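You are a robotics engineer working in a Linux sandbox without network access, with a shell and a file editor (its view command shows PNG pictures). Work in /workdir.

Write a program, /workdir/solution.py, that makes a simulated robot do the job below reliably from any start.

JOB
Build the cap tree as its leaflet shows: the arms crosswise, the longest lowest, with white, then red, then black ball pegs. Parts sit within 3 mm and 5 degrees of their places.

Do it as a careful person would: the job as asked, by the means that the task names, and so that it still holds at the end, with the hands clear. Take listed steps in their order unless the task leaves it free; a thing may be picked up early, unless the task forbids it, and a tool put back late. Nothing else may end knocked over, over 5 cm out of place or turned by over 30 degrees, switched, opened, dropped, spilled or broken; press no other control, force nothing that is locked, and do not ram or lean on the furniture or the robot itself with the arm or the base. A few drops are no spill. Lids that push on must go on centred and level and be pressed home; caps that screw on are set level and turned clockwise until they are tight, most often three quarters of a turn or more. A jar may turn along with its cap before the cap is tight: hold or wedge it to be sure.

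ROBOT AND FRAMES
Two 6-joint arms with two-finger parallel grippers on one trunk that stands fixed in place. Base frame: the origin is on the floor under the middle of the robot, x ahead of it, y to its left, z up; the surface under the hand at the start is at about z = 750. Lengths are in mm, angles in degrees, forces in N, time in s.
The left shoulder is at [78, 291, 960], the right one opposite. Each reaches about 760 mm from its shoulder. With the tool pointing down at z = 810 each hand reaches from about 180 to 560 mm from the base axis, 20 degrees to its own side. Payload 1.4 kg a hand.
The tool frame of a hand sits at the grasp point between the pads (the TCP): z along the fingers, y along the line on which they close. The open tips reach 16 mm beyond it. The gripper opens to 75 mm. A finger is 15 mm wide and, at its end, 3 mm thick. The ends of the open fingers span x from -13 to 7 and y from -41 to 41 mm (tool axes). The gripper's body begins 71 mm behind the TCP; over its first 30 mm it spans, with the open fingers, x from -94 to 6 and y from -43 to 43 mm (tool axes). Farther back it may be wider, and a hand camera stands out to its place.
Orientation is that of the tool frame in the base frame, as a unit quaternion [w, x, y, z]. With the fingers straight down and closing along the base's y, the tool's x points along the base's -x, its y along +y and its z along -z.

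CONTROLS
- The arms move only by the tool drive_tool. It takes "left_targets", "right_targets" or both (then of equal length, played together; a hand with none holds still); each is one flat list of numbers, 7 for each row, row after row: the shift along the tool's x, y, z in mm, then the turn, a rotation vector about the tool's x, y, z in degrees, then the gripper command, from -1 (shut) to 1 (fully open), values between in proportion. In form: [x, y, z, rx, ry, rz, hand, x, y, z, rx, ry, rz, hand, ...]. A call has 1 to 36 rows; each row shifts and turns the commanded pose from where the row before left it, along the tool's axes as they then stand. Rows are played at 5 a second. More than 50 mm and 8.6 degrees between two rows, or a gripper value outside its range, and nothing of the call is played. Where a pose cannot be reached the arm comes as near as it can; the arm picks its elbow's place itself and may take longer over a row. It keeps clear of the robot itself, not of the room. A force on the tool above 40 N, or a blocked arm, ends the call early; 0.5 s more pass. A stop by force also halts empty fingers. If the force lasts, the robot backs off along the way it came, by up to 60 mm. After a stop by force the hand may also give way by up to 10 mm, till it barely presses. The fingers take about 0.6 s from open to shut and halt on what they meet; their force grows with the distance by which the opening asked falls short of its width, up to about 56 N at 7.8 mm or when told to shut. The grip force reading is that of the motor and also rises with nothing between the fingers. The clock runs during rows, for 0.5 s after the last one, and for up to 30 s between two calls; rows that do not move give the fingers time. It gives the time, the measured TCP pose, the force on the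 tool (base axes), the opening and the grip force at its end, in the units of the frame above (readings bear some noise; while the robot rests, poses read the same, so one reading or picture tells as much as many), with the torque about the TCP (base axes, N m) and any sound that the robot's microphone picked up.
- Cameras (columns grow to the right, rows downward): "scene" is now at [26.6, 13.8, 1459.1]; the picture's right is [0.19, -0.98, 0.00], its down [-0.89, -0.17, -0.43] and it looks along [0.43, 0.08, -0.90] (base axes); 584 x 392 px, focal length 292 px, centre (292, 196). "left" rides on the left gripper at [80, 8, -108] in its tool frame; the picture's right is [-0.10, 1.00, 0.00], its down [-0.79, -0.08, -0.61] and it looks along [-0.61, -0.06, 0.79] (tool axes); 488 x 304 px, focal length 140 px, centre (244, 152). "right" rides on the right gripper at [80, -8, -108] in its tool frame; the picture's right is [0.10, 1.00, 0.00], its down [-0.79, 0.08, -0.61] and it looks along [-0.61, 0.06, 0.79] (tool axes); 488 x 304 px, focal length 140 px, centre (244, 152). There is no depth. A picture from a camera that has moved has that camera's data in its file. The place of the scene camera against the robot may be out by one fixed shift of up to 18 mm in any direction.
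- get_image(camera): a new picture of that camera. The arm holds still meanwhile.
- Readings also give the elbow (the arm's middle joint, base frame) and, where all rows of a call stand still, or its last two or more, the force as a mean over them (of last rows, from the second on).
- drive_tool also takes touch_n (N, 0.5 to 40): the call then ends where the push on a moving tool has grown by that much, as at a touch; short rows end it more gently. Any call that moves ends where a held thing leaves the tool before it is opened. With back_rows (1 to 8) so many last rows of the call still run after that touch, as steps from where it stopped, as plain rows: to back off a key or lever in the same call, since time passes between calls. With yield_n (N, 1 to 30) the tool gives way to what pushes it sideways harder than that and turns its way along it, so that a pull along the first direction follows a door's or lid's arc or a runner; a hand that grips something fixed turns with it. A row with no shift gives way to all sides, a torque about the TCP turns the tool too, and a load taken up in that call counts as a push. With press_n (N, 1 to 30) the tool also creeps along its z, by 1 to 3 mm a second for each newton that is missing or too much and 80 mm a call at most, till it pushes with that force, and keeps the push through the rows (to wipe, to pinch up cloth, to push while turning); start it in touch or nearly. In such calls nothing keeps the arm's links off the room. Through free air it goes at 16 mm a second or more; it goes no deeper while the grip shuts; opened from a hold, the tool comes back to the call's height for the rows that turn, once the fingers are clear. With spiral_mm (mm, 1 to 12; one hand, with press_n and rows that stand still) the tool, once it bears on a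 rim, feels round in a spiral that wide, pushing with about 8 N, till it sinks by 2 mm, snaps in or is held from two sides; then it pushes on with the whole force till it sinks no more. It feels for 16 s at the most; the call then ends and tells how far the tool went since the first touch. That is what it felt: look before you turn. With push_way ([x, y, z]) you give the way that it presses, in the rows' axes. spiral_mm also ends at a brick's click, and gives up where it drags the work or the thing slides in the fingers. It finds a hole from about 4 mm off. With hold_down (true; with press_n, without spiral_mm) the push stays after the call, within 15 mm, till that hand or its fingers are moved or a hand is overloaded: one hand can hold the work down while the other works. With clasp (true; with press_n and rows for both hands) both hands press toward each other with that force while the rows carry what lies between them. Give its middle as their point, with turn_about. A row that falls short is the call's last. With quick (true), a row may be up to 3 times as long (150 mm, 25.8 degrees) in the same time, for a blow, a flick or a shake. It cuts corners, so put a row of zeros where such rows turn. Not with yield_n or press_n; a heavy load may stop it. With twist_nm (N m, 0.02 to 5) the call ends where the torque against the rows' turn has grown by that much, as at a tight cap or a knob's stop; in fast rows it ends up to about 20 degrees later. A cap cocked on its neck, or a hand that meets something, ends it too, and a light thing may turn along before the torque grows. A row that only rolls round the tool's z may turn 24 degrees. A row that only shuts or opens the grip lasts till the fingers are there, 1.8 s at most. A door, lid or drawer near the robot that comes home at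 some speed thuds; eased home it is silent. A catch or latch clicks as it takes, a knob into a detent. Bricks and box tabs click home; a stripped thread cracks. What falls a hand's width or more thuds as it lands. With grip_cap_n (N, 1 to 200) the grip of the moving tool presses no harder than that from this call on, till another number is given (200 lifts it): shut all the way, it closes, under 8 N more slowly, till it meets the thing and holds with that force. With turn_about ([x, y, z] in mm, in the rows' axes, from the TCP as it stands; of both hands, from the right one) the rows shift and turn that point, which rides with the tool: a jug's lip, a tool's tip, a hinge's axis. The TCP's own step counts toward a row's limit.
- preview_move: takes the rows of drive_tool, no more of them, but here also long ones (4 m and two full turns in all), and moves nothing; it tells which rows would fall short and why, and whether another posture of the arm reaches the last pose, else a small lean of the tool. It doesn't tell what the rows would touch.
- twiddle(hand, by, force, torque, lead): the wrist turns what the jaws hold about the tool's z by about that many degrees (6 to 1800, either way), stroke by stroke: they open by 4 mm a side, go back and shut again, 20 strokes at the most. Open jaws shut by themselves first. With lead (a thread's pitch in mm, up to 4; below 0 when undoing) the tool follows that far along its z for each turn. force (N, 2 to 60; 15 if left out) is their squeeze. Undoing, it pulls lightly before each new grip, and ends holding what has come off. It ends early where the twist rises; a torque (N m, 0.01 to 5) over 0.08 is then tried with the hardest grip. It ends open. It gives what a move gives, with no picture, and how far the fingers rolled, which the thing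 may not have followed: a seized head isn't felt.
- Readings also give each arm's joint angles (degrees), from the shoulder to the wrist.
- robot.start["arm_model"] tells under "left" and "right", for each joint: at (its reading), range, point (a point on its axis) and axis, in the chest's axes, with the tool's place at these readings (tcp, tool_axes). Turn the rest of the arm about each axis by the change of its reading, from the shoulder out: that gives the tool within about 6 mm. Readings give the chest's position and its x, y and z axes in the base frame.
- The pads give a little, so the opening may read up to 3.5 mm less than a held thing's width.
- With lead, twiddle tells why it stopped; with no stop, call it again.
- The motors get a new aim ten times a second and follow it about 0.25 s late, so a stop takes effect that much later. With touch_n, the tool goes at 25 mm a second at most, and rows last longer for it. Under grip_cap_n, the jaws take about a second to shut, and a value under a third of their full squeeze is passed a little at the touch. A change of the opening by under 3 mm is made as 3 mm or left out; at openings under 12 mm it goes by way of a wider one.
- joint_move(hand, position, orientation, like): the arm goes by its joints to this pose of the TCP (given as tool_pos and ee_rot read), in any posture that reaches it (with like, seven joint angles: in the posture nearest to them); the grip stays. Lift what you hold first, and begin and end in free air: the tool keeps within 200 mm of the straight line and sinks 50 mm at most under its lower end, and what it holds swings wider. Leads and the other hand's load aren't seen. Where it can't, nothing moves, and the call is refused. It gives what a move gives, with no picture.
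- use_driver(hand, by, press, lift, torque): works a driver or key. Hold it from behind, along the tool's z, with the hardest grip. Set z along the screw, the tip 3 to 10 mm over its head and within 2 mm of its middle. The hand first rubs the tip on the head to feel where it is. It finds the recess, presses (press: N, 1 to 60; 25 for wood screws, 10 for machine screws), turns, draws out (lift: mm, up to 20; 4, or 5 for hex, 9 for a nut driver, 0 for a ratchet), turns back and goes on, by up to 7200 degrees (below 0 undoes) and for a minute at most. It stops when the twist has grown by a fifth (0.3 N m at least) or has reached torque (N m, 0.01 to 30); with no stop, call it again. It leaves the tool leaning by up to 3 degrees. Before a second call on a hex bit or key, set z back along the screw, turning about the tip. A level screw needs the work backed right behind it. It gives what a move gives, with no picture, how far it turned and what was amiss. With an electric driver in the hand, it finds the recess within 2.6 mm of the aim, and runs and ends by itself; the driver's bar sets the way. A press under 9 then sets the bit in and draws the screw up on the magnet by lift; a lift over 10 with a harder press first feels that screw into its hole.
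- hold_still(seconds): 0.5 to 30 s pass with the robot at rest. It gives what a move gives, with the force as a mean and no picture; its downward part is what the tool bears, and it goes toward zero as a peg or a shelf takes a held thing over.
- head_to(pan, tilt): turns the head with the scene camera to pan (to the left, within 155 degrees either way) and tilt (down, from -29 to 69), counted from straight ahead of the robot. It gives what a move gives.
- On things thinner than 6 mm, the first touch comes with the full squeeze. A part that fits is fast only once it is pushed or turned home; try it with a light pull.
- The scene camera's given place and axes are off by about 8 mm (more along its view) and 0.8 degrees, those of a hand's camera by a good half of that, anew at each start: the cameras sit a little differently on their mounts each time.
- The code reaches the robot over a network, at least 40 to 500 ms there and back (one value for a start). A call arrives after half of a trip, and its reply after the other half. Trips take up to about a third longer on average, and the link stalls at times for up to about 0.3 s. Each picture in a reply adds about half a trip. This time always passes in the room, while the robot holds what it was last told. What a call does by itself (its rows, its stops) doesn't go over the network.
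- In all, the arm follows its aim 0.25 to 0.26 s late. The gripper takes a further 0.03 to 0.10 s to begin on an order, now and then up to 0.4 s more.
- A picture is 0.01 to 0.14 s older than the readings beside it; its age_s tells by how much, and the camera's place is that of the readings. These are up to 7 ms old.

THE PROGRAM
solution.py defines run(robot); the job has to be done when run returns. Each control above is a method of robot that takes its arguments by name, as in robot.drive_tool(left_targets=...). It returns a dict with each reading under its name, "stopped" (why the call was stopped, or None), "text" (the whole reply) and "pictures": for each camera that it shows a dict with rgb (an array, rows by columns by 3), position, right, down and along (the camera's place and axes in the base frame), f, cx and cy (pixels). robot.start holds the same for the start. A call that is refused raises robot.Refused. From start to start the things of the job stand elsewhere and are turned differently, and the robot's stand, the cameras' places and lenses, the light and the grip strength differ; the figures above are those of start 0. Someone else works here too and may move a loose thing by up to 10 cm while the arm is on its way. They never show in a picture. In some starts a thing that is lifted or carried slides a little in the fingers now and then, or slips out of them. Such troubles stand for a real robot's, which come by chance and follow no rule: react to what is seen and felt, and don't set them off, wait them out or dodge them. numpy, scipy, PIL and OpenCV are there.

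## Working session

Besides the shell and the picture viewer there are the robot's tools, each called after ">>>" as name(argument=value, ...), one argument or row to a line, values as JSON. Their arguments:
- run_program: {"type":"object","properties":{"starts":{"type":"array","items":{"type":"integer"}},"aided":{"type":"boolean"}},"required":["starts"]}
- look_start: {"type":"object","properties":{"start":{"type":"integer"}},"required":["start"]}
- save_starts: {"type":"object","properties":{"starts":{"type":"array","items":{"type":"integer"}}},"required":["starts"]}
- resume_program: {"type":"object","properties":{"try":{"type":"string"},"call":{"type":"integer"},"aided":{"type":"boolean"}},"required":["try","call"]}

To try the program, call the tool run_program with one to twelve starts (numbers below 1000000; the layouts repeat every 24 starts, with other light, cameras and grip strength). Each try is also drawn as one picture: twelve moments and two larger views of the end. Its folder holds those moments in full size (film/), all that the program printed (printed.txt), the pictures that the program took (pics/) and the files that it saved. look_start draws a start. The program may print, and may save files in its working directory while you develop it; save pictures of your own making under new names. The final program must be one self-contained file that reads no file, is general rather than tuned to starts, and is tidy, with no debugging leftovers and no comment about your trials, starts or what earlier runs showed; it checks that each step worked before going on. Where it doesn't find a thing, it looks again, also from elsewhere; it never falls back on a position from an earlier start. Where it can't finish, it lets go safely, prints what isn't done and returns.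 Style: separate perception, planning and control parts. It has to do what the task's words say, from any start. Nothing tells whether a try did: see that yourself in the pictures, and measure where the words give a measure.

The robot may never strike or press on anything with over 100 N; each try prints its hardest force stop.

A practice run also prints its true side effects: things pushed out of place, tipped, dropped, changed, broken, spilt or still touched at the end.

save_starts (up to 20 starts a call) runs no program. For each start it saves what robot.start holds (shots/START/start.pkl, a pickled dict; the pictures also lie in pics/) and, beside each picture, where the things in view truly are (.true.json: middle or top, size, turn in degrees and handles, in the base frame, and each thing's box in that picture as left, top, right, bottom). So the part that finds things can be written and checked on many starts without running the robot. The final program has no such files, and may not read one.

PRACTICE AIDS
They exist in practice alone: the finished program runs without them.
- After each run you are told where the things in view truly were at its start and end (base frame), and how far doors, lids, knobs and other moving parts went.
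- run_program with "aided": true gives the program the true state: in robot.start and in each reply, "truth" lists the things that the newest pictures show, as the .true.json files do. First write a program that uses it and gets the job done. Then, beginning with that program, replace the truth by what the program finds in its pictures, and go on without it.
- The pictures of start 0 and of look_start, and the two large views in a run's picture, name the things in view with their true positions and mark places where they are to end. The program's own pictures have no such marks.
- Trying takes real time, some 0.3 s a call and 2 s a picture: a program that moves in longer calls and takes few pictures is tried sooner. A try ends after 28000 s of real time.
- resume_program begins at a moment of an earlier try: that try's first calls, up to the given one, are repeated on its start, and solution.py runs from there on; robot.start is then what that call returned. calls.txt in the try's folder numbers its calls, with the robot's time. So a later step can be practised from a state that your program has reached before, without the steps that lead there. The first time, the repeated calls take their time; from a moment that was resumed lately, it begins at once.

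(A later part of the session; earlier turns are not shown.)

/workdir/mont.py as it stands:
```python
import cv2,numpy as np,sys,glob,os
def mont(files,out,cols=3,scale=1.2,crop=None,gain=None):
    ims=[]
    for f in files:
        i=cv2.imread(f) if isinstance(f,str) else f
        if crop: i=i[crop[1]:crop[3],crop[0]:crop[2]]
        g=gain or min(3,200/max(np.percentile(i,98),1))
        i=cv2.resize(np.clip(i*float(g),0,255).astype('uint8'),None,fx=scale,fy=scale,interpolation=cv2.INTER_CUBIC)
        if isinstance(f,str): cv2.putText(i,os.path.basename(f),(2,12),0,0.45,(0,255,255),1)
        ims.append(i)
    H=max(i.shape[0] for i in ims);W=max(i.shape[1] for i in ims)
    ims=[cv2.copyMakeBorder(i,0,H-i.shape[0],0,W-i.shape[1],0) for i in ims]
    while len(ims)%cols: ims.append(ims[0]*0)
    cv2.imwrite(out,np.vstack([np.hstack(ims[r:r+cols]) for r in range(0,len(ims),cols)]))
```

View /workdir/runs/033_start103/film.png

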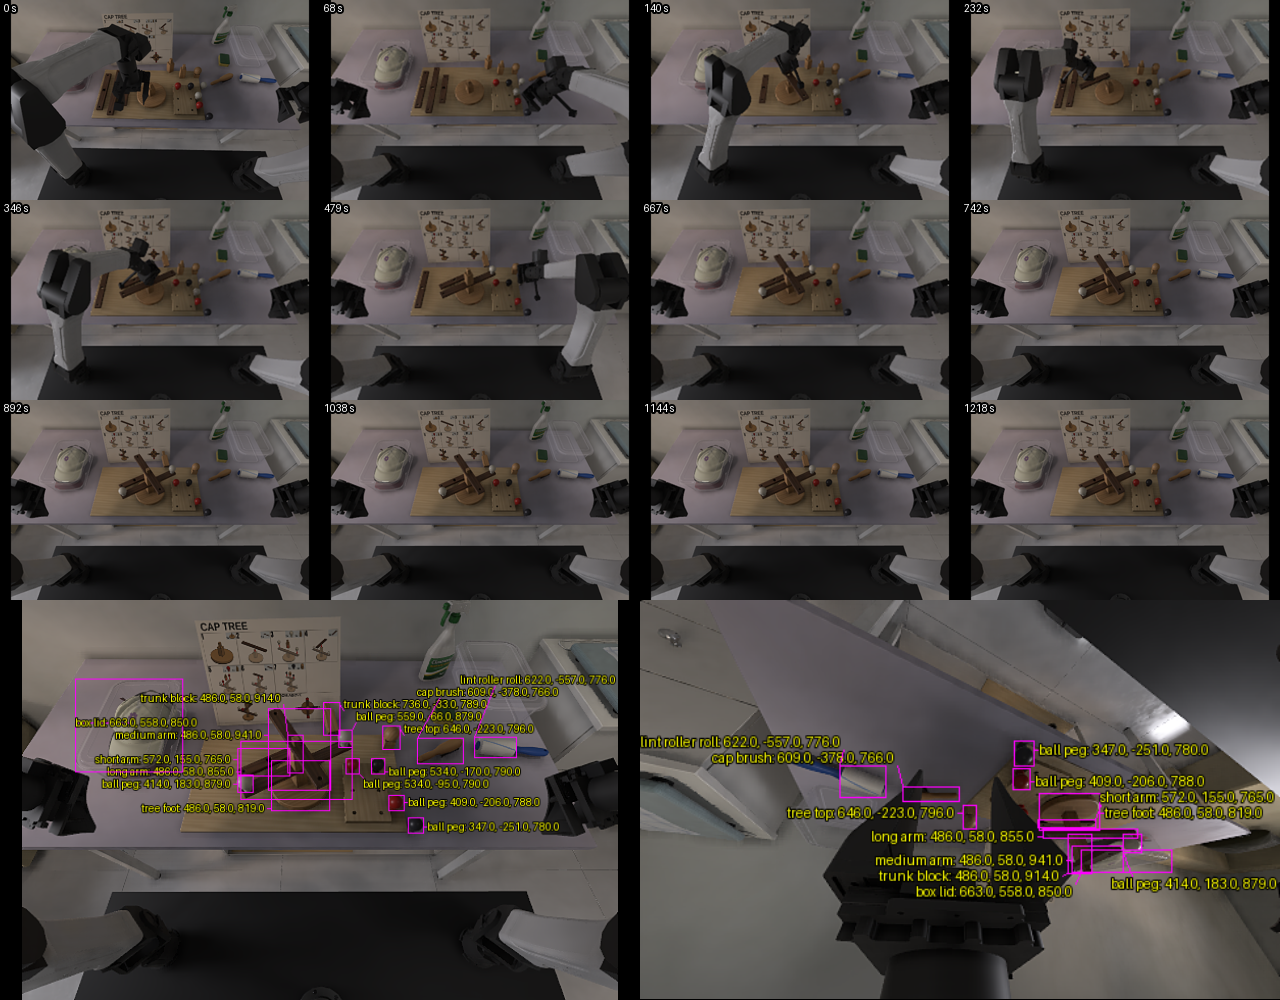

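```bash
cd /workdir && sed -n 90,215p runs/033_start103/log.txt | cut -c1-220
```

```text
   recapture foot here 6.9 0.66 best 7.1 0.75 c0.84 [-0.5  3.3 -0.3 -0.1  0.1 -0.8] False
play left 4 {} lag [-0.4  1.2  0.6  0.2 -0.8  0.3] F [-0.6  0.4 -0.4] gap 33.50 False
look 15 left t231 reg 0.77 bb:83/79 ff:72/87 ma:88/51 sa:89/67 bb:78/93 bb:84/86 tt:80/95 rp:81/89 bp:84/33
   recapture long arm here 26.3 0.89 best 28.6 0.90 c0.85 [-2.3 -1.4  1.5 -0.5  0.   0.1] False
   lengthwise 1 0.02
   in hand q0.89 c0.85 [-1.8 -1.2  1.4 -0.6 -0.   0.1] False
   watch long arm off [ 2.1 -1.9 42.9  0.3  0.4  0.2] bt 0.1 true 0 relerr [ 5.2  4.  -4.1 -0.8 -0.5]
play left 1 {} lag [ 0.2  0.7  2.  -0.1 -0.8 -0.2] F [ 3.9 -3.2 -0.7] gap 33.50 False
play left 1 {} lag [-0.  -0.1  3.  -0.2 -0.4  0. ] F [ 0.9 -1.  -1.7] gap 33.50 False
play left 1 {} lag [-0.8  0.4  0.1  0.1 -0.2  0.2] F [-4.1  3.  -1.5] gap 33.50 False
look 16 left t236 reg 0.79 bb:85/77 ff:72/86 ma:88/51 sa:90/69 bb:81/96 bb:85/84 tt:78/95 rp:75/88 bp:84/54
   recapture long arm here 25.6 0.88 best 27.9 0.89 c0.84 [-2.4 -1.5  1.5 -0.4  0.2  0.1] False
   lengthwise 1 0.07
   in hand q0.88 c0.84 [-1.8 -1.2  1.3 -0.5  0.1  0.1] False
   watch long arm off [ 0.  -2.1 39.1 -0.4 -0.3 -0.2] bt 0.1 true 0 relerr [ 6.   2.9 -3.9 -0.2 -0.6]
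play left 1 {} lag [-0.5  0.7  0.3  0.1 -0.2 -0. ] F [-3.6  2.  -1.7] gap 33.50 False
play left 1 {} lag [ 0.2  0.7  1.6 -0.1 -0.5 -0.2] F [ 0.7 -0.5 -1. ] gap 33.50 False
play left 1 {} lag [-0.2  0.4  1.3  0.1 -0.5  0. ] F [ 1.9 -1.3 -0.4] gap 33.50 False
play left 1 {} lag [ 0.4  1.   1.2  0.1 -0.4  0.3] F [ 2.3 -0.7 -0.6] gap 33.50 False
   ready long arm off [-0.6 -0.7 35.1 -0.1 -0.1 -0.3] bt 0.1 true 0 relerr [ 5.4  2.3 -3.9 -0.3 -1. ]
play left 4 {} lag [-0.4  0.7 -0.9  0.5 -0.2  0.3] F [ 1.1 -2.6  4.1] gap 33.50 False
   probe long arm off [ 0.9  0.2 28.2 -0.3 -0.3 -0. ] bt 0.1 true 0 relerr [ 6.8  4.2 -3.8 -1.  -0.7]
look 17 left t244 reg 0.81 bb:84/75 ff:67/86 ma:88/44 sa:89/68 bb:76/98 bb:86/86 tt:85/95 rp:79/87 bp:81/48
   recapture long arm here 27.4 0.91 best 29.9 0.92 c0.85 [-2.3 -1.5  1.5 -0.3  0.2  0.1] False
   lengthwise 1 0.04
   in hand q0.91 c0.85 [-1.8 -1.2  1.3 -0.4  0.1  0. ] False
   watch long arm off [ 0.3 -0.1 28.1 -0.4 -0.3 -0.1] bt 0.1 true 0 relerr [ 6.2  3.9 -3.9 -1.1 -0.6]
play left 10 {} lag [-1.2  0.8 -0.9  0.6  0.1  0.2] F [ 1.6 -1.6  3.1] gap 33.50 False
   wiggle
play left 2 {} lag [-2.2  1.8 -2.4  0.6  0.6 -0. ] F [-1.5 -0.1  2.7] gap 33.50 False
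   probe long arm off [ 1.5 -1.  27.5  0.  -0.4  0.2] bt 0.1 true 0 relerr [ 5.5  3.  -4.5 -0.8  0.3]
look 18 left t255 reg 0.81 bb:83/76 ff:74/85 ma:91/43 sa:90/68 bb:76/98 bb:86/86 tt:78/92 rp:83/87
   recapture long arm here 27.3 0.91 best 29.7 0.92 c0.85 [-2.4 -1.5  1.5 -0.2  0.3  0.1] False
   lengthwise 1 0.02
   in hand q0.91 c0.85 [-1.8 -1.2  1.3 -0.4  0.2  0.1] False
   watch long arm off [ 1.5 -1.2 28.5 -0.1 -0.5  0.3] bt 0.0 true 0 relerr [ 5.5  2.7 -3.5 -0.7  0.4]
play left 3 {} lag [-3.9  2.  -8.2  0.5  1.3 -0.3] F [ 0.4 -1.8 12.6] gap 33.50 False
   lower 21.47 27.19
play left 1 {} lag [-1.7  0.3 -2.4  0.1  0.5 -0.2] F [-3.7  1.9 -0.2] gap 33.50 False
TROUBLE the long arm sticks at the mouth of its seat
play left 4 {} lag [-1.3 -0.3  1.4 -0.   0.1 -0.3] F [-2.9  1.3 -1.7] gap 33.50 False
MOVE long arm [484.   59.  915.7] left cost 6.8 stop [554.1 282.3 758. ] t0 griptilt 30 op 51 z [ 43.  27. -86.] [ 51.   1. -86.]
play left 21 {} lag [ 1.   1.9 -0.2 -0.4 -0.7 -0.4] F [-0.1 -0.4 -0.7] gap 33.50 False
look 19 left t274 reg 0.66 bb:90/38 ff:74/90 ma:89/91 sa:69/91 bb:82/99 bb:77/96
   recapture long arm here 24.6 0.78 best 26.7 0.86 c0.87 [-3.4 -0.1  1.9 -0.4  0.4  0.1] False
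   lengthwise -1 0.00
   in hand q0.78 c0.87 [-0.8  0.1  0.6 -0.2 -0.1  0. ] False
   watch long arm off [-1.1 -0.4 44.2  0.3  0.7  0.3] bt 0.0 true 0 relerr [ 5.2  0.2 -3.3  0.3 -0.2]
play left 4 {} lag [ 1.8  0.7  2.6  0.  -0.8  0.1] F [-3.6 -0.3 -1.1] gap 33.50 False
play left 1 {} lag [ 0.5  1.1  1.9  0.3 -0.5  0.1] F [ 3.3  0.5 -1.7] gap 33.50 False
look 20 left t279 reg 0.73 bb:86/8 ff:79/70 ma:76/91 sa:85/76 bb:85/99 bb:77/95
   recapture long arm here 27.4 0.82 best 27.4 0.82 c0.87 [-0.1 -0.1  0.1  0.   0.   0. ] False
   lengthwise -1 0.01
   in hand q0.82 c0.87 [-0.1 -0.1  0.1  0.   0.   0. ] False
   watch long arm off [ 0.9  0.7 10.8 -0.4 -0.2  0.1] bt 0.0 true 0 relerr [ 5.   0.4 -2.7  0.1  0.4]
play left 3 {} lag [ 0.5  0.7  1.6  0.4 -0.3  0.1] F [ 1.1  0.7 -0.2] gap 33.50 False
   lower 3.81 4.45
play left 2 {} lag [ 0.6  1.6  1.6  0.1 -0.5  0.2] F [-2.5  0.8 -0.5] gap 33.50 False
   lower -0.50 -0.48
play left 1 {} lag [ 0.5  1.7  1.5  0.1 -0.5  0.2] F [-1.  -0.2 -0.1] gap 33.50 False
   down long arm off [-0.  -0.9 -0.4  0.3  0.2 -0.1] bt 0.0 true 0 relerr [ 5.1 -0.3 -2.9 -0.1 -0.6]
play left 3 {} lag [-0.4  1.4  1.8  0.3 -0.2  0. ] F [1.5 0.3 0.4] gap 51.50 False
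play left 6 {} lag [-1.8  1.7  1.8  0.2  0.1  0. ] F [ 3.3 -0.8 -0.6] gap 51.50 False
look 21 left t289 reg 0.71 bb:88/62 la:81/96 ff:75/89 ma:91/92 sa:75/91 bb:75/95 bb:69/95
   recapture long arm here 35.8 0.82 best 37.9 0.78 c0.97 [ -0.7  -0.9   0.7 -10.3   0.1  -0.4] False
   lengthwise 0 0.00
   after long arm off [ 0.6 -1.4 -4.6 -1.5 -1.4 -0. ] bt 0.0 true 0 relerr [ 5.6  0.4 -5.1 -0.   2. ]
PLAN la 0.3 bb 0.3 wp 0.4 wp 1.0 ma 3.0 bb 7.0 rp 1.5 rp 1.7 sa 6.7E tt 1.2 bp 1.0 bp 2.2
MOVE short arm [515.9 212.1 765.1] left cost 5.2 stop [571.4 153.6 758. ] t0 griptilt 40 op 51 z [ 64.  -1. -76.] [ 32. -56. -77.]
play left 3 {} lag [-1.6  1.8  1.9  0.2  0.1  0. ] F [ 1.3 -0.6 -1.1] gap 51.50 False
play left 4 {} lag [-1.9  2.8  1.1  0.2 -0.5  0.3] F [ 2.3 -0.6  0.2] gap 51.50 False
look 22 left t305 reg 0.70 bb:73/25 la:90/97 ff:74/89 ma:93/55 sa:76/86 bb:86/85 rp:80/87 bp:90/39
   recapture short arm here 39.5 0.77 best 40.0 0.77 c0.87 [ 0.1 -0.6 -0.3  0.1 -0.2 -0.2] False
   lengthwise 0 0.00
   confirm q0.76 c0.87 short arm [515.5 211.6 765. ] tilt 0 err [-0.9 -0.  -0.   0.2  1. ]
play left 4 {} lag [ 0.1  1.   0.   0.  -0.   0. ] F [-2.7  1.3  1. ] gap 51.50 False
play left 1 {} lag [-1.6  0.7 -0.7 -0.1  0.   0.1] F [-1.3 -0.1 -0.5] gap 51.50 False
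play left 1 {} lag [-0.4 -0.3  0.8 -0.1 -0.2 -0. ] F [ 2.1 -1.2  0.1] gap 51.50 False
look 23 left t309 reg 0.74 bb:63/8 la:84/80 ff:68/69 ma:89/11 sa:76/83 bb:92/84 rp:88/75
   recapture short arm here 46.7 0.74 best 46.9 0.74 c0.84 [ 0.3 -0.2 -0.2 -0.1 -0.1 -0.1] False
   lengthwise 0 0.00
   confirm q0.76 c0.83 short arm [515.1 211.3 764.9] tilt 0 err [-0.9 -0.  -0.1  0.2  1. ]
play left 3 {} lag [-0.4  0.6 -0.3  0.  -0.2  0. ] F [-1.9  0.5  0.4] gap 51.50 False
play left 1 {} lag [-1.   0.8  0.3  0.1 -0.4 -0. ] F [-1.8 -0.1  0.9] gap 51.50 False
play left 1 {} lag [-1.3  1.   1.2  0.2 -0.1 -0.2] F [ 0.8 -0.1  0.3] gap 51.50 False
play left 3 {} lag [-0.8  1.1  1.2  0.1 -0.2 -0.1] F [-0.4  0.6  0.3] gap 33.50 False
   askew short arm [-0.1 -0.  -0. ]
play left 3 {} lag [ 0.2  1.2  2.7 -0.  -0.6 -0.1] F [ 0.5 -0.4 -2.5] gap 33.50 False
look 24 left t318 reg 0.78 bb:76/20 la:81/83 ff:74/77 ma:89/18 bb:79/96 bb:90/87
   recapture short arm here 48.7 0.73 best 48.8 0.73 c0.86 [ 0.5  0.3 -0.6  1.  -0.5 -0. ] False
   lengthwise 2 0.83
   held short arm [514.1 212.2 787.7] tilt 0 err [-0.8 -0.  -0.3  0.4 -0.7]
   local short arm [  0.  -89.2  -0.8]
play left 22 {} lag [ 1.6  0.7  2.1 -0.  -0.4  0.3] F [-4.5  1.7 -0.9] gap 33.50 False
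look 25 left t329 reg 0.70 bb:75/38 la:86/98 ff:75/92 bb:87/96 rp:67/92 bp:92/53
   recapture short arm here 51.1 0.78 best 52.7 0.78 c0.96 [-0.1  0.6 -0.2  0.5  0.5 -0.1] False
   lengthwise 0 0.00
   in hand q0.78 c0.96 [-0.1  0.6 -0.1  0.5  0.5 -0.1] False
   watch short arm off [ 2.1 -1.2 44.   0.1  0.4 -0.2] bt 0.0 true 0 relerr [-0.2 -0.7 -0.5 -0.2 -0.6]
play left 4 {} lag [ 0.6 -0.1  0.7 -0.  -0.3 -0. ] F [ 1.1  0.4 -0.5] gap 33.50 False
look 26 left t334 reg 0.76 bb:72/16 la:87/98 ff:73/80 bb:86/94 rp:89/86 bp:88/75
   recapture short arm here 44.1 0.72 best 46.7 0.73 c0.94 [-0.1  0.6 -0.2  0.6  0.5 -0.1] False
   lengthwise 0 0.00
   in hand q0.72 c0.94 [-0.1  0.6 -0.   0.6  0.4 -0.1] False
   watch short arm off [ 0.7 -0.7 11.7 -0.1 -0.3  0.2] bt 0.0 true 0 relerr [ 0.4 -0.3  0.2  0.2 -0.7]
play left 3 {} lag [ 1.3  0.3 -0.5 -0.1 -0.2 -0.2] F [0.6 0.9 1. ] gap 33.50 False
   lower 4.70 5.87
play left 3 {} lag [ 0.3  1.3 -0.9  0.1 -0.  -0.2] F [-4.4 -0.1  1.2] gap 33.50 False
   lower -0.50 -0.13
play left 1 {} lag [-0.4  1.7 -1.3  0.1  0.1 -0.2] F [-1.9  0.4  0.3] gap 33.50 False
   down short arm off [ 1.7 -1.4  0.3 -0.2 -0.3 -0. ] bt 0.0 true 0 relerr [-0.6 -0.9 -0.2 -0.   0.4]
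play left 3 {} lag [ 0.4  1.5 -0.9  0.3  0.  -0.1] F [-0.4 -0.9  0. ] gap 51.50 False
play left 6 {} lag [ 0.2  1.3  2.1  0.1  0.  -0.3] F [-0.2  0.  -0.4] gap 51.50 False
look 27 left t349 reg 0.65 bb:74/68 la:68/95 ff:76/87 sa:82/92 bb:66/89 bb:18/9? bp:92/57
   recapture short arm here 49.2 0.82 best 49.3 0.82 c0.92 [-0.   0.1  0.   0.  -0.   0. ] False
   lengthwise 1 0.45
   after short arm off [ 1.5  0.3 -0.1  0.2  0.4 -0. ] bt 0.0 true 0 relerr [-0.7  0.8 -0.6 -0.   0.5]
PLAN la 0.3 bb 0.3 wp 0.3 wp 1.0 ma 2.9 bb 7.3 rp 1.5 rp 1.7 sa 1.7 tt 1.2 bp 1.0 bp 2.1
MOVE long arm [550.8 280.8 764.4] left cost 0.3 direct griptilt 25 op 51 z [ 43.  -1. -90.] [ 21. -37. -91.]
play left 3 {} lag [-0.4  1.   1.1  0.1  0.1 -0. ] F [-0.4  0.  -0.1] gap 51.50 False
play left 13 {} lag [-0.1  1.1  0.8  0.  -0.2  0.4] F [-0.8  0.2 -1.2] gap 51.50 False
look 28 left t366 reg 0.68 bb:87/53 la:74/97 ff:75/94 ma:91/92 sa:81/91 bb:78/94 bb:30/16? tt:91/87
   recapture long arm here 28.5 0.74 best 28.7 0.74 c0.97 [ 0.6 -0.7  0.  -0.  -0.  -0.1] False
   lengthwise 0 0.00
   confirm q0.74 c0.97 long arm [551.1 280.5 764.5] tilt 0 err [-0.6  1.4 -0.5  0.   0.5]
play left 4 {} lag [-0.   1.8 -0.2  0.1  0.   0.1] F [-3.7 -0.2  0.9] gap 51.50 False
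```

```bash
cd /workdir && ls runs/033_start103 | head -100 && wc -l src/*.py
```

```text
calls.txt
film
film.png
log.txt
o001_left.jpg
o002_left.jpg
o003_right.jpg
o004_right.jpg
o005_right.jpg
o006_right.jpg
o007_right.jpg
o008_right.jpg
o009_left.jpg
o010_left.jpg
o011_left.jpg
o012_left.jpg
o013_left.jpg
o014_left.jpg
o015_left.jpg
o016_left.jpg
o017_left.jpg
o018_left.jpg
o019_left.jpg
o020_left.jpg
o021_left.jpg
o022_left.jpg
o023_left.jpg
o024_left.jpg
o025_left.jpg
o026_left.jpg
o027_left.jpg
o028_left.jpg
o029_left.jpg
o030_scene.jpg
o031_left.jpg
o032_left.jpg
o033_right.jpg
o034_right.jpg
o035_right.jpg
o036_right.jpg
o037_left.jpg
o038_left.jpg
o039_left.jpg
o040_left.jpg
o041_left.jpg
o042_left.jpg
o043_left.jpg
o044_left.jpg
o045_left.jpg
o046_left.jpg
o047_left.jpg
o048_right.jpg
o049_right.jpg
o050_right.jpg
o051_right.jpg
o052_right.jpg
o053_right.jpg
o054_right.jpg
o055_right.jpg
o056_right.jpg
o057_right.jpg
o058_right.jpg
o059_right.jpg
o060_right.jpg
o061_right.jpg
o062_right.jpg
o063_right.jpg
o064_right.jpg
o065_right.jpg
o066_right.jpg
o067_right.jpg
o068_right.jpg
o069_right.jpg
o070_right.jpg
o071_right.jpg
o072_right.jpg
o073_right.jpg
o074_right.jpg
o075_right.jpg
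o076_scene.jpg
o077_left.jpg
o078_left.jpg
o079_left.jpg
o080_left.jpg
o081_left.jpg
o082_left.jpg
o083_left.jpg
o084_left.jpg
o085_scene.jpg
o086_left.jpg
o087_left.jpg
o088_right.jpg
o089_right.jpg
o090_scene.jpg
o091_left.jpg
o092_left.jpg
o093_right.jpg
o094_right.jpg
o095_scene.jpg
o096_left.jpg
   306 src/a_geometry.py
   115 src/b_robot.py
   261 src/c_vision.py
   181 src/d_belief.py
   260 src/e_tracking.py
   272 src/f_search.py
   209 src/g_room.py
   448 src/h_plans.py
   140 src/j_arms.py
    68 src/k_rig.py
   159 src/l_scout.py
   365 src/m_handling.py
   175 src/n_job.py
  2959 total
```

```bash
cd /workdir && python3 -c "
from mont import mont
mont(['runs/033_start103/o0%d_left.jpg'%i for i in (24,25,26,27)],'m.png',2,1.0,None)
" ; python3 -c "
from PIL import Image; print(Image.open('/workdir/m.png').size)"; cat runs/033_start103/printed.txt | tail -20 | cut -c1-200; sed -n 1,40p runs/033_start103/log.txt | cut -c1-200
```

```text
(1952, 1216)
Misplaced: no way to bring the block to its place.
Misplaced: no way to bring the block to its place.
Misplaced: no way to bring the block to its place.
Misplaced: no way to bring the block to its place.
Misplaced: no way to bring the block to its place.
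Misplaced: no way to bring the block to its place.
Misplaced: no way to bring the block to its place.
Misplaced: no way to bring the block to its place.
Misplaced: no way to bring the block to its place.
Misplaced: no way to bring the block to its place.
Misplaced: no way to bring the block to its place.
Misplaced: no way to bring the block to its place.
Misplaced: no way to bring the block to its place.
Misplaced: no way to bring the block to its place.
Misplaced: no way to bring the block to its place.
Misplaced: no way to bring the block to its place.
Misplaced: no way to bring the block to its place.
Misplaced: no way to bring the block to its place.
Not done: block, red peg, red peg, short arm, top, black peg, black peg.
pics 170 t 1471
play left 13 {} lag [-0.1  1.7  0.2 -0.3 -0.1 -0. ] F [-0.7 -1.7 -1.1] gap 74.90 False
play right 7 {} lag [-0.4  0.5 -0.1  0.3 -0.2 -0.1] F [ 1.   0.2 -0.4] gap 74.90 False
   cands medium arm(509,344,763 t4) 0.68 0.94 37; long arm(510,278,763 t7) 0.68 0.91 42; short arm(508,212,765 t9) 0.66 0.86 24; foot(479,54,819 t0) 0.64 0.58 10;
   cands foot(479,57,818 t0) 0.76 0.74 32;
   take in 0.81 medium arm [509.8 344.4 765. ] tilt 0 err [-5.2 -0.6  0.   0.4  0. ]
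   take in 0.79 long arm [510.  278.8 765.1] tilt 0 err [-5.  -1.2  0.1  0.3  0. ]
   take in 0.76 short arm [508.5 212.9 765.1] tilt 0 err [-6.5 -2.1  0.1  0.3  0. ]
   take in 0.75 foot [479.8  57.6 819. ] tilt 0 err [-6.2 -1.4  0.   2.5  0. ]
play left 25 {} lag [-0.5 -0.3  1.  -0.2 -0.   0.4] F [-3.7 -0.1 -0.7] gap 74.90 False
look 1 left t15 reg 0.72 bb:87/96 la:76/96 ff:69/99 ma:78/89 sa:76/91
play left 6 {} lag [-0.4  0.2  0.   0.1  0.1 -0.2] F [-2.5 -1.2 -1.5] gap 74.90 False
look 2 left t18 reg 0.66 bb:90/98 la:57/96 ff:72/88 ma:79/95 sa:82/93
play left 28 {} lag [-0.9  0.  -0.3 -0.  -0.1 -0. ] F [ 0.7  0.6 -0.5] gap 74.90 False
play right 25 {} lag [ 0.7 -0.   0.7  0.  -0.5 -0.1] F [-0.9  0.9  0.2] gap 74.90 False
look 3 right t28 reg 0.63 bb:73/88 la:70/63 ff:67/84 ma:92/41 sa:92/79
play right 12 {} lag [ 0.6 -1.1 -0.3  0.   0.  -0.1] F [-1.6 -0.3  0.6] gap 74.90 False
look 4 right t32 reg 0.62 bb:60/79 ff:85/75
   cands white peg(467,-209,800 t0) 0.88 0.85 20; white peg(546,-253,792 t0) 0.82 0.83 13; red peg(404,-208,797 t0) 0.77 0.75 11; red peg(529,-96,802 t0) 0.71 0.77 18; top(645,-225,797 t1) 0.80 0.65 1
   cands block(636,-131,801 t1) 0.79 0.72 27; block(685,-56,801 t0) 0.70 0.72 26; black peg(530,-172,801 t0) 0.66 0.72 13; black peg(342,-254,790 t0) 0.56 0.65 13; block(618,-402,779 t90) 0.61 0.59 3;
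   cands black peg(342,-254,790 t0) 0.56 0.64 12;
   take in 0.87 white peg [ 467.2 -209.9  800. ] tilt 0 err [ 0.3 -1.7  0.5  0.   0. ]
   take in 0.83 white peg [ 546.2 -253.7  792. ] tilt 0 err [ 1.4 -1.5  0.5 -0.   0. ]
   take in 0.76 red peg [ 404.9 -208.9  800. ] tilt 0 err [ 0.1 -1.7  0.5  0.   0. ]
   take in 0.74 red peg [529.5 -96.9 802. ] tilt 0 err [-0.3 -0.7  0.5 -0.   0.1]
   take in 0.73 top [ 645.3 -225.6  798. ] tilt 0 err [ 3.4 -1.3 -0.1 -6.5  0.1]
   take in 0.76 block [ 636.7 -131.8  800. ] tilt 0 err [ 0.8 -0.5  0.   0.6  0. ]
   take in 0.71 block [685.  -56.2 801.9] tilt 0 err [ 0.2 -0.9  1.9  1.7  0.1]
play right 5 {} lag [ 0.4  0.9  0.8  0.2  0.2 -0.3] F [-1.4 -2.   0.1] gap 74.90 False
look 5 right t52 reg 0.67 bb:66/87 ff:76/40 bb:78/97 bb:75/87 tt:80/96 wp:95/99 wp:98/99 rp:78/88 rp:87/70
play right 35 {} lag [-0.3 -1.   0.4 -0.2 -0.1 -0.4] F [-0.2 -0.6 -0.4] gap 74.90 False
look 6 right t60 reg 0.71 bb:76/63 bb:79/96 bb:89/81 tt:75/90 wp:75/98 wp:68/83 rp:94/80 rp:89/80
   cands black peg(531,-171,801 t0) 0.59 0.76 21;
   take in 0.68 black peg [ 531.1 -171.1  802. ] tilt 0 err [ 0.9 -0.4  0.5  0.   0.1]
play right 7 {} lag [-1.8 -1.4  0.3  0.   0.1 -0.4] F [ 0.7 -0.4 -1.2] gap 74.90 False
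look 7 right t63 reg 0.76 bb:81/70 bb:91/98 tt:82/93 wp:72/88 wp:73/89 rp:85/84 bp:75/49
play right 24 {} lag [ 0.8 -0.4 -0.   0.2 -0.   0.2] F [ 1.3 -0.9  1.1] gap 74.90 False
look 8 right t68 reg 0.74 bb:73/74 ff:82/80 tt:75/67 wp:70/76 wp:70/89 rp:76/81 rp:83/58
   cands black peg(344,-253,791 t0) 0.58 0.81 24;
   take in 0.70 black peg [ 344.4 -253.1  792. ] tilt 0 err [ 0.4 -1.9  0.5  0.   0.1]
   cands block(626,-412,768 t81) 0.60 0.47 7;
```

View /workdir/m.png

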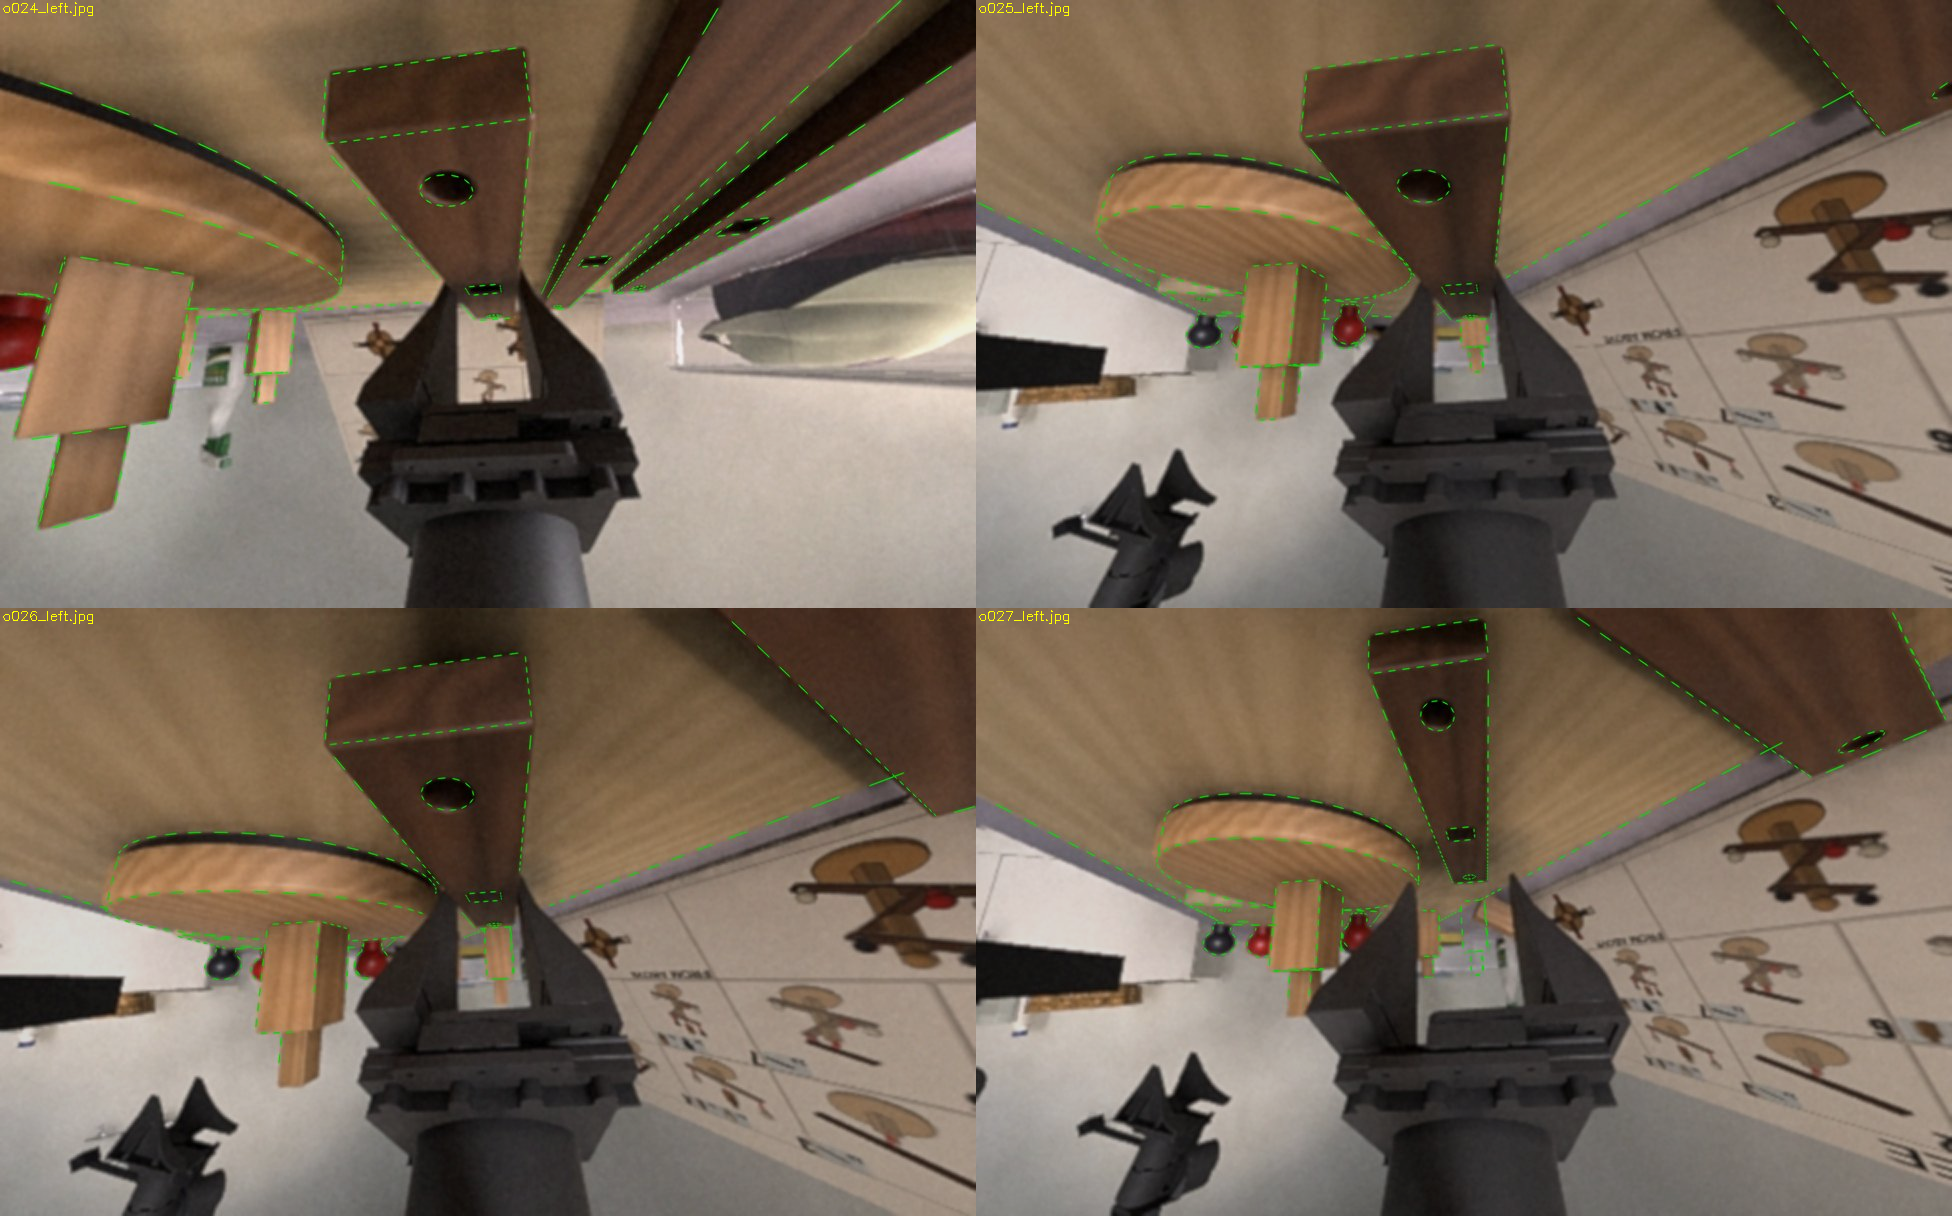

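```bash
cd /workdir && sed -n 48,90p runs/033_start103/log.txt | cut -c1-200; python3 -c "
from mont import mont
mont(['runs/033_start103/o0%d_left.jpg'%i for i in (12,13,17,21)],'m.png',2,1.0,None)
"
```

```text
   recapture long arm here 35.2 0.80 best 35.2 0.80 c0.95 [ 0.1 -0.   0.1 -0.  -0.2  0.1] False
   lengthwise 0 0.00
   confirm q0.77 c0.95 long arm [517.3 277.6 760.9] tilt 1 err [ 4.6 -0.8 -4.1  0.3  1.6]
play left 4 {} lag [-0.7  0.7 -1.6  0.2 -0.1  0.1] F [ 0.  -0.3  1.3] gap 51.90 False
play left 1 {} lag [-0.4 -0.1 -1.3  0.2 -0.2 -0.2] F [ 1.5 -0.1  0.8] gap 51.90 False
look 10 left t183 reg 0.71 bb:83/27 la:82/91 ff:70/70 ma:94/91 sa:74/86 bb:81/94 bb:81/93
   recapture long arm here 34.7 0.82 best 34.7 0.82 c0.91 [ 0.4 -0.   0.1 -0.   0.3  0. ] False
   lengthwise -1 0.00
   confirm q0.82 c0.91 long arm [518.4 276.7 761.9] tilt 0 err [ 4.6 -0.8 -3.1  0.3  0.9]
TROUBLE the long arm lies otherwise than thought
play left 3 {} lag [-0.2  0.  -1.   0.2 -0.3 -0.2] F [-0.1 -0.3  0.4] gap 51.90 False
play left 6 {} lag [-1.2  0.5  1.   0.2 -0.1  0.1] F [ 1.8 -0.1 -0.4] gap 51.90 False
PLAN la 1.8 bb 0.2 wp 0.0 wp 2.5 ma 0.7 bb 7.2 rp 0.7 rp 1.8 sa 6.6 tt 1.2 bp 3.3 bp 0.7
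MOVE long arm [518.4 276.7 761.9] left cost 1.8 direct griptilt 29 op 51 z [ 51.   0. -86.] [ 43.  25. -87.]
play left 3 {} lag [-1.   0.5  1.1  0.3 -0.2  0.1] F [ 0.6 -0.7 -0.9] gap 51.90 False
play left 2 {} lag [ 0.1 -0.2 -0.6  0.1 -0.1  0.1] F [-1.8 -0.1  0.3] gap 51.90 False
look 11 left t200 reg 0.73 bb:84/84 la:77/92 ff:74/86 ma:93/93 sa:80/91 bb:82/94 bb:80/94
   recapture long arm here 32.7 0.77 best 32.6 0.77 c0.93 [ 0.9 -0.1 -0.9 -0.  -0.2  0.1] False
   lengthwise 1 0.10
   confirm q0.77 c0.93 long arm [518.6 276.4 761.5] tilt 0 err [ 4.9 -0.9 -3.5  0.3  0.9]
play left 4 {} lag [-0.1  0.1  0.6  0.2 -0.2 -0. ] F [-1.8  0.8  0.7] gap 51.90 False
look 12 left t203 reg 0.77 bb:85/20 la:82/93 ff:76/73 ma:95/93 sa:82/88 bb:80/94 bb:78/93
   recapture long arm here 35.6 0.83 best 35.7 0.83 c0.93 [-0.  -0.1  0.2 -0.   0.1  0. ] False
   lengthwise 0 0.00
   confirm q0.83 c0.93 long arm [518.4 276.6 761.6] tilt 0 err [ 4.8 -0.9 -3.4  0.3  0.8]
play left 2 {} lag [-0.5  0.6 -0.   0.2 -0.   0. ] F [-2.   0.   0.8] gap 51.90 False
play left 1 {} lag [-1.2  1.  -0.5  0.3  0.1  0. ] F [-1.1 -0.4  3.2] gap 51.90 False
play left 1 {} lag [-2.1  1.  -0.9  0.   0.1  0. ] F [-3.4  0.7  0.7] gap 51.90 False
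play left 3 {} lag [-2.9  0.5 -1.2  0.2  0.4 -0.2] F [-1.4 -0.1  1.9] gap 33.50 False
   askew long arm [-0.2  0.  -0.1]
play left 3 {} lag [ 1.7 -0.3  2.7  0.2 -0.5 -0.1] F [ 1.3 -0.8 -0.8] gap 33.50 False
look 13 left t218 reg 0.76 bb:84/40 ff:76/77 ma:93/93 sa:73/88 bb:83/95 bb:78/94
   recapture long arm here 24.4 0.77 best 26.8 0.87 c0.86 [-3.1 -0.4  2.7 -0.7  0.9 -0. ] False
   lengthwise -2 0.27
   held long arm [513.2 276.7 783.4] tilt 0 err [ 4.6 -0.9 -2.6  0.3 -0.3]
   local long arm [  0.  -89.8   0.2]
play left 16 {} lag [ 0.8  0.1  1.   0.3 -0.3  0.2] F [-3.7  3.7 -1.9] gap 33.50 False
look 14 left t227 reg 0.78 bb:76/77 ff:63/77 ma:88/56 sa:88/68 bb:81/92 bb:88/86 tt:78/94 rp:87/87
   recapture long arm here 27.3 0.91 best 29.9 0.92 c0.85 [-2.5 -1.6  1.5 -0.4  0.2  0. ] False
   lengthwise 2 0.12
   in hand q0.91 c0.85 [-1.8 -1.3  1.3 -0.5  0.1  0. ] False
   watch long arm off [ 0.   2.4 74.5  0.1  0.3 -0.1] bt 0.1 true 0 relerr [ 4.1  5.4 -3.5 -1.1 -0.7]
   recapture foot here 6.9 0.66 best 7.1 0.75 c0.84 [-0.5  3.3 -0.3 -0.1  0.1 -0.8] False
```

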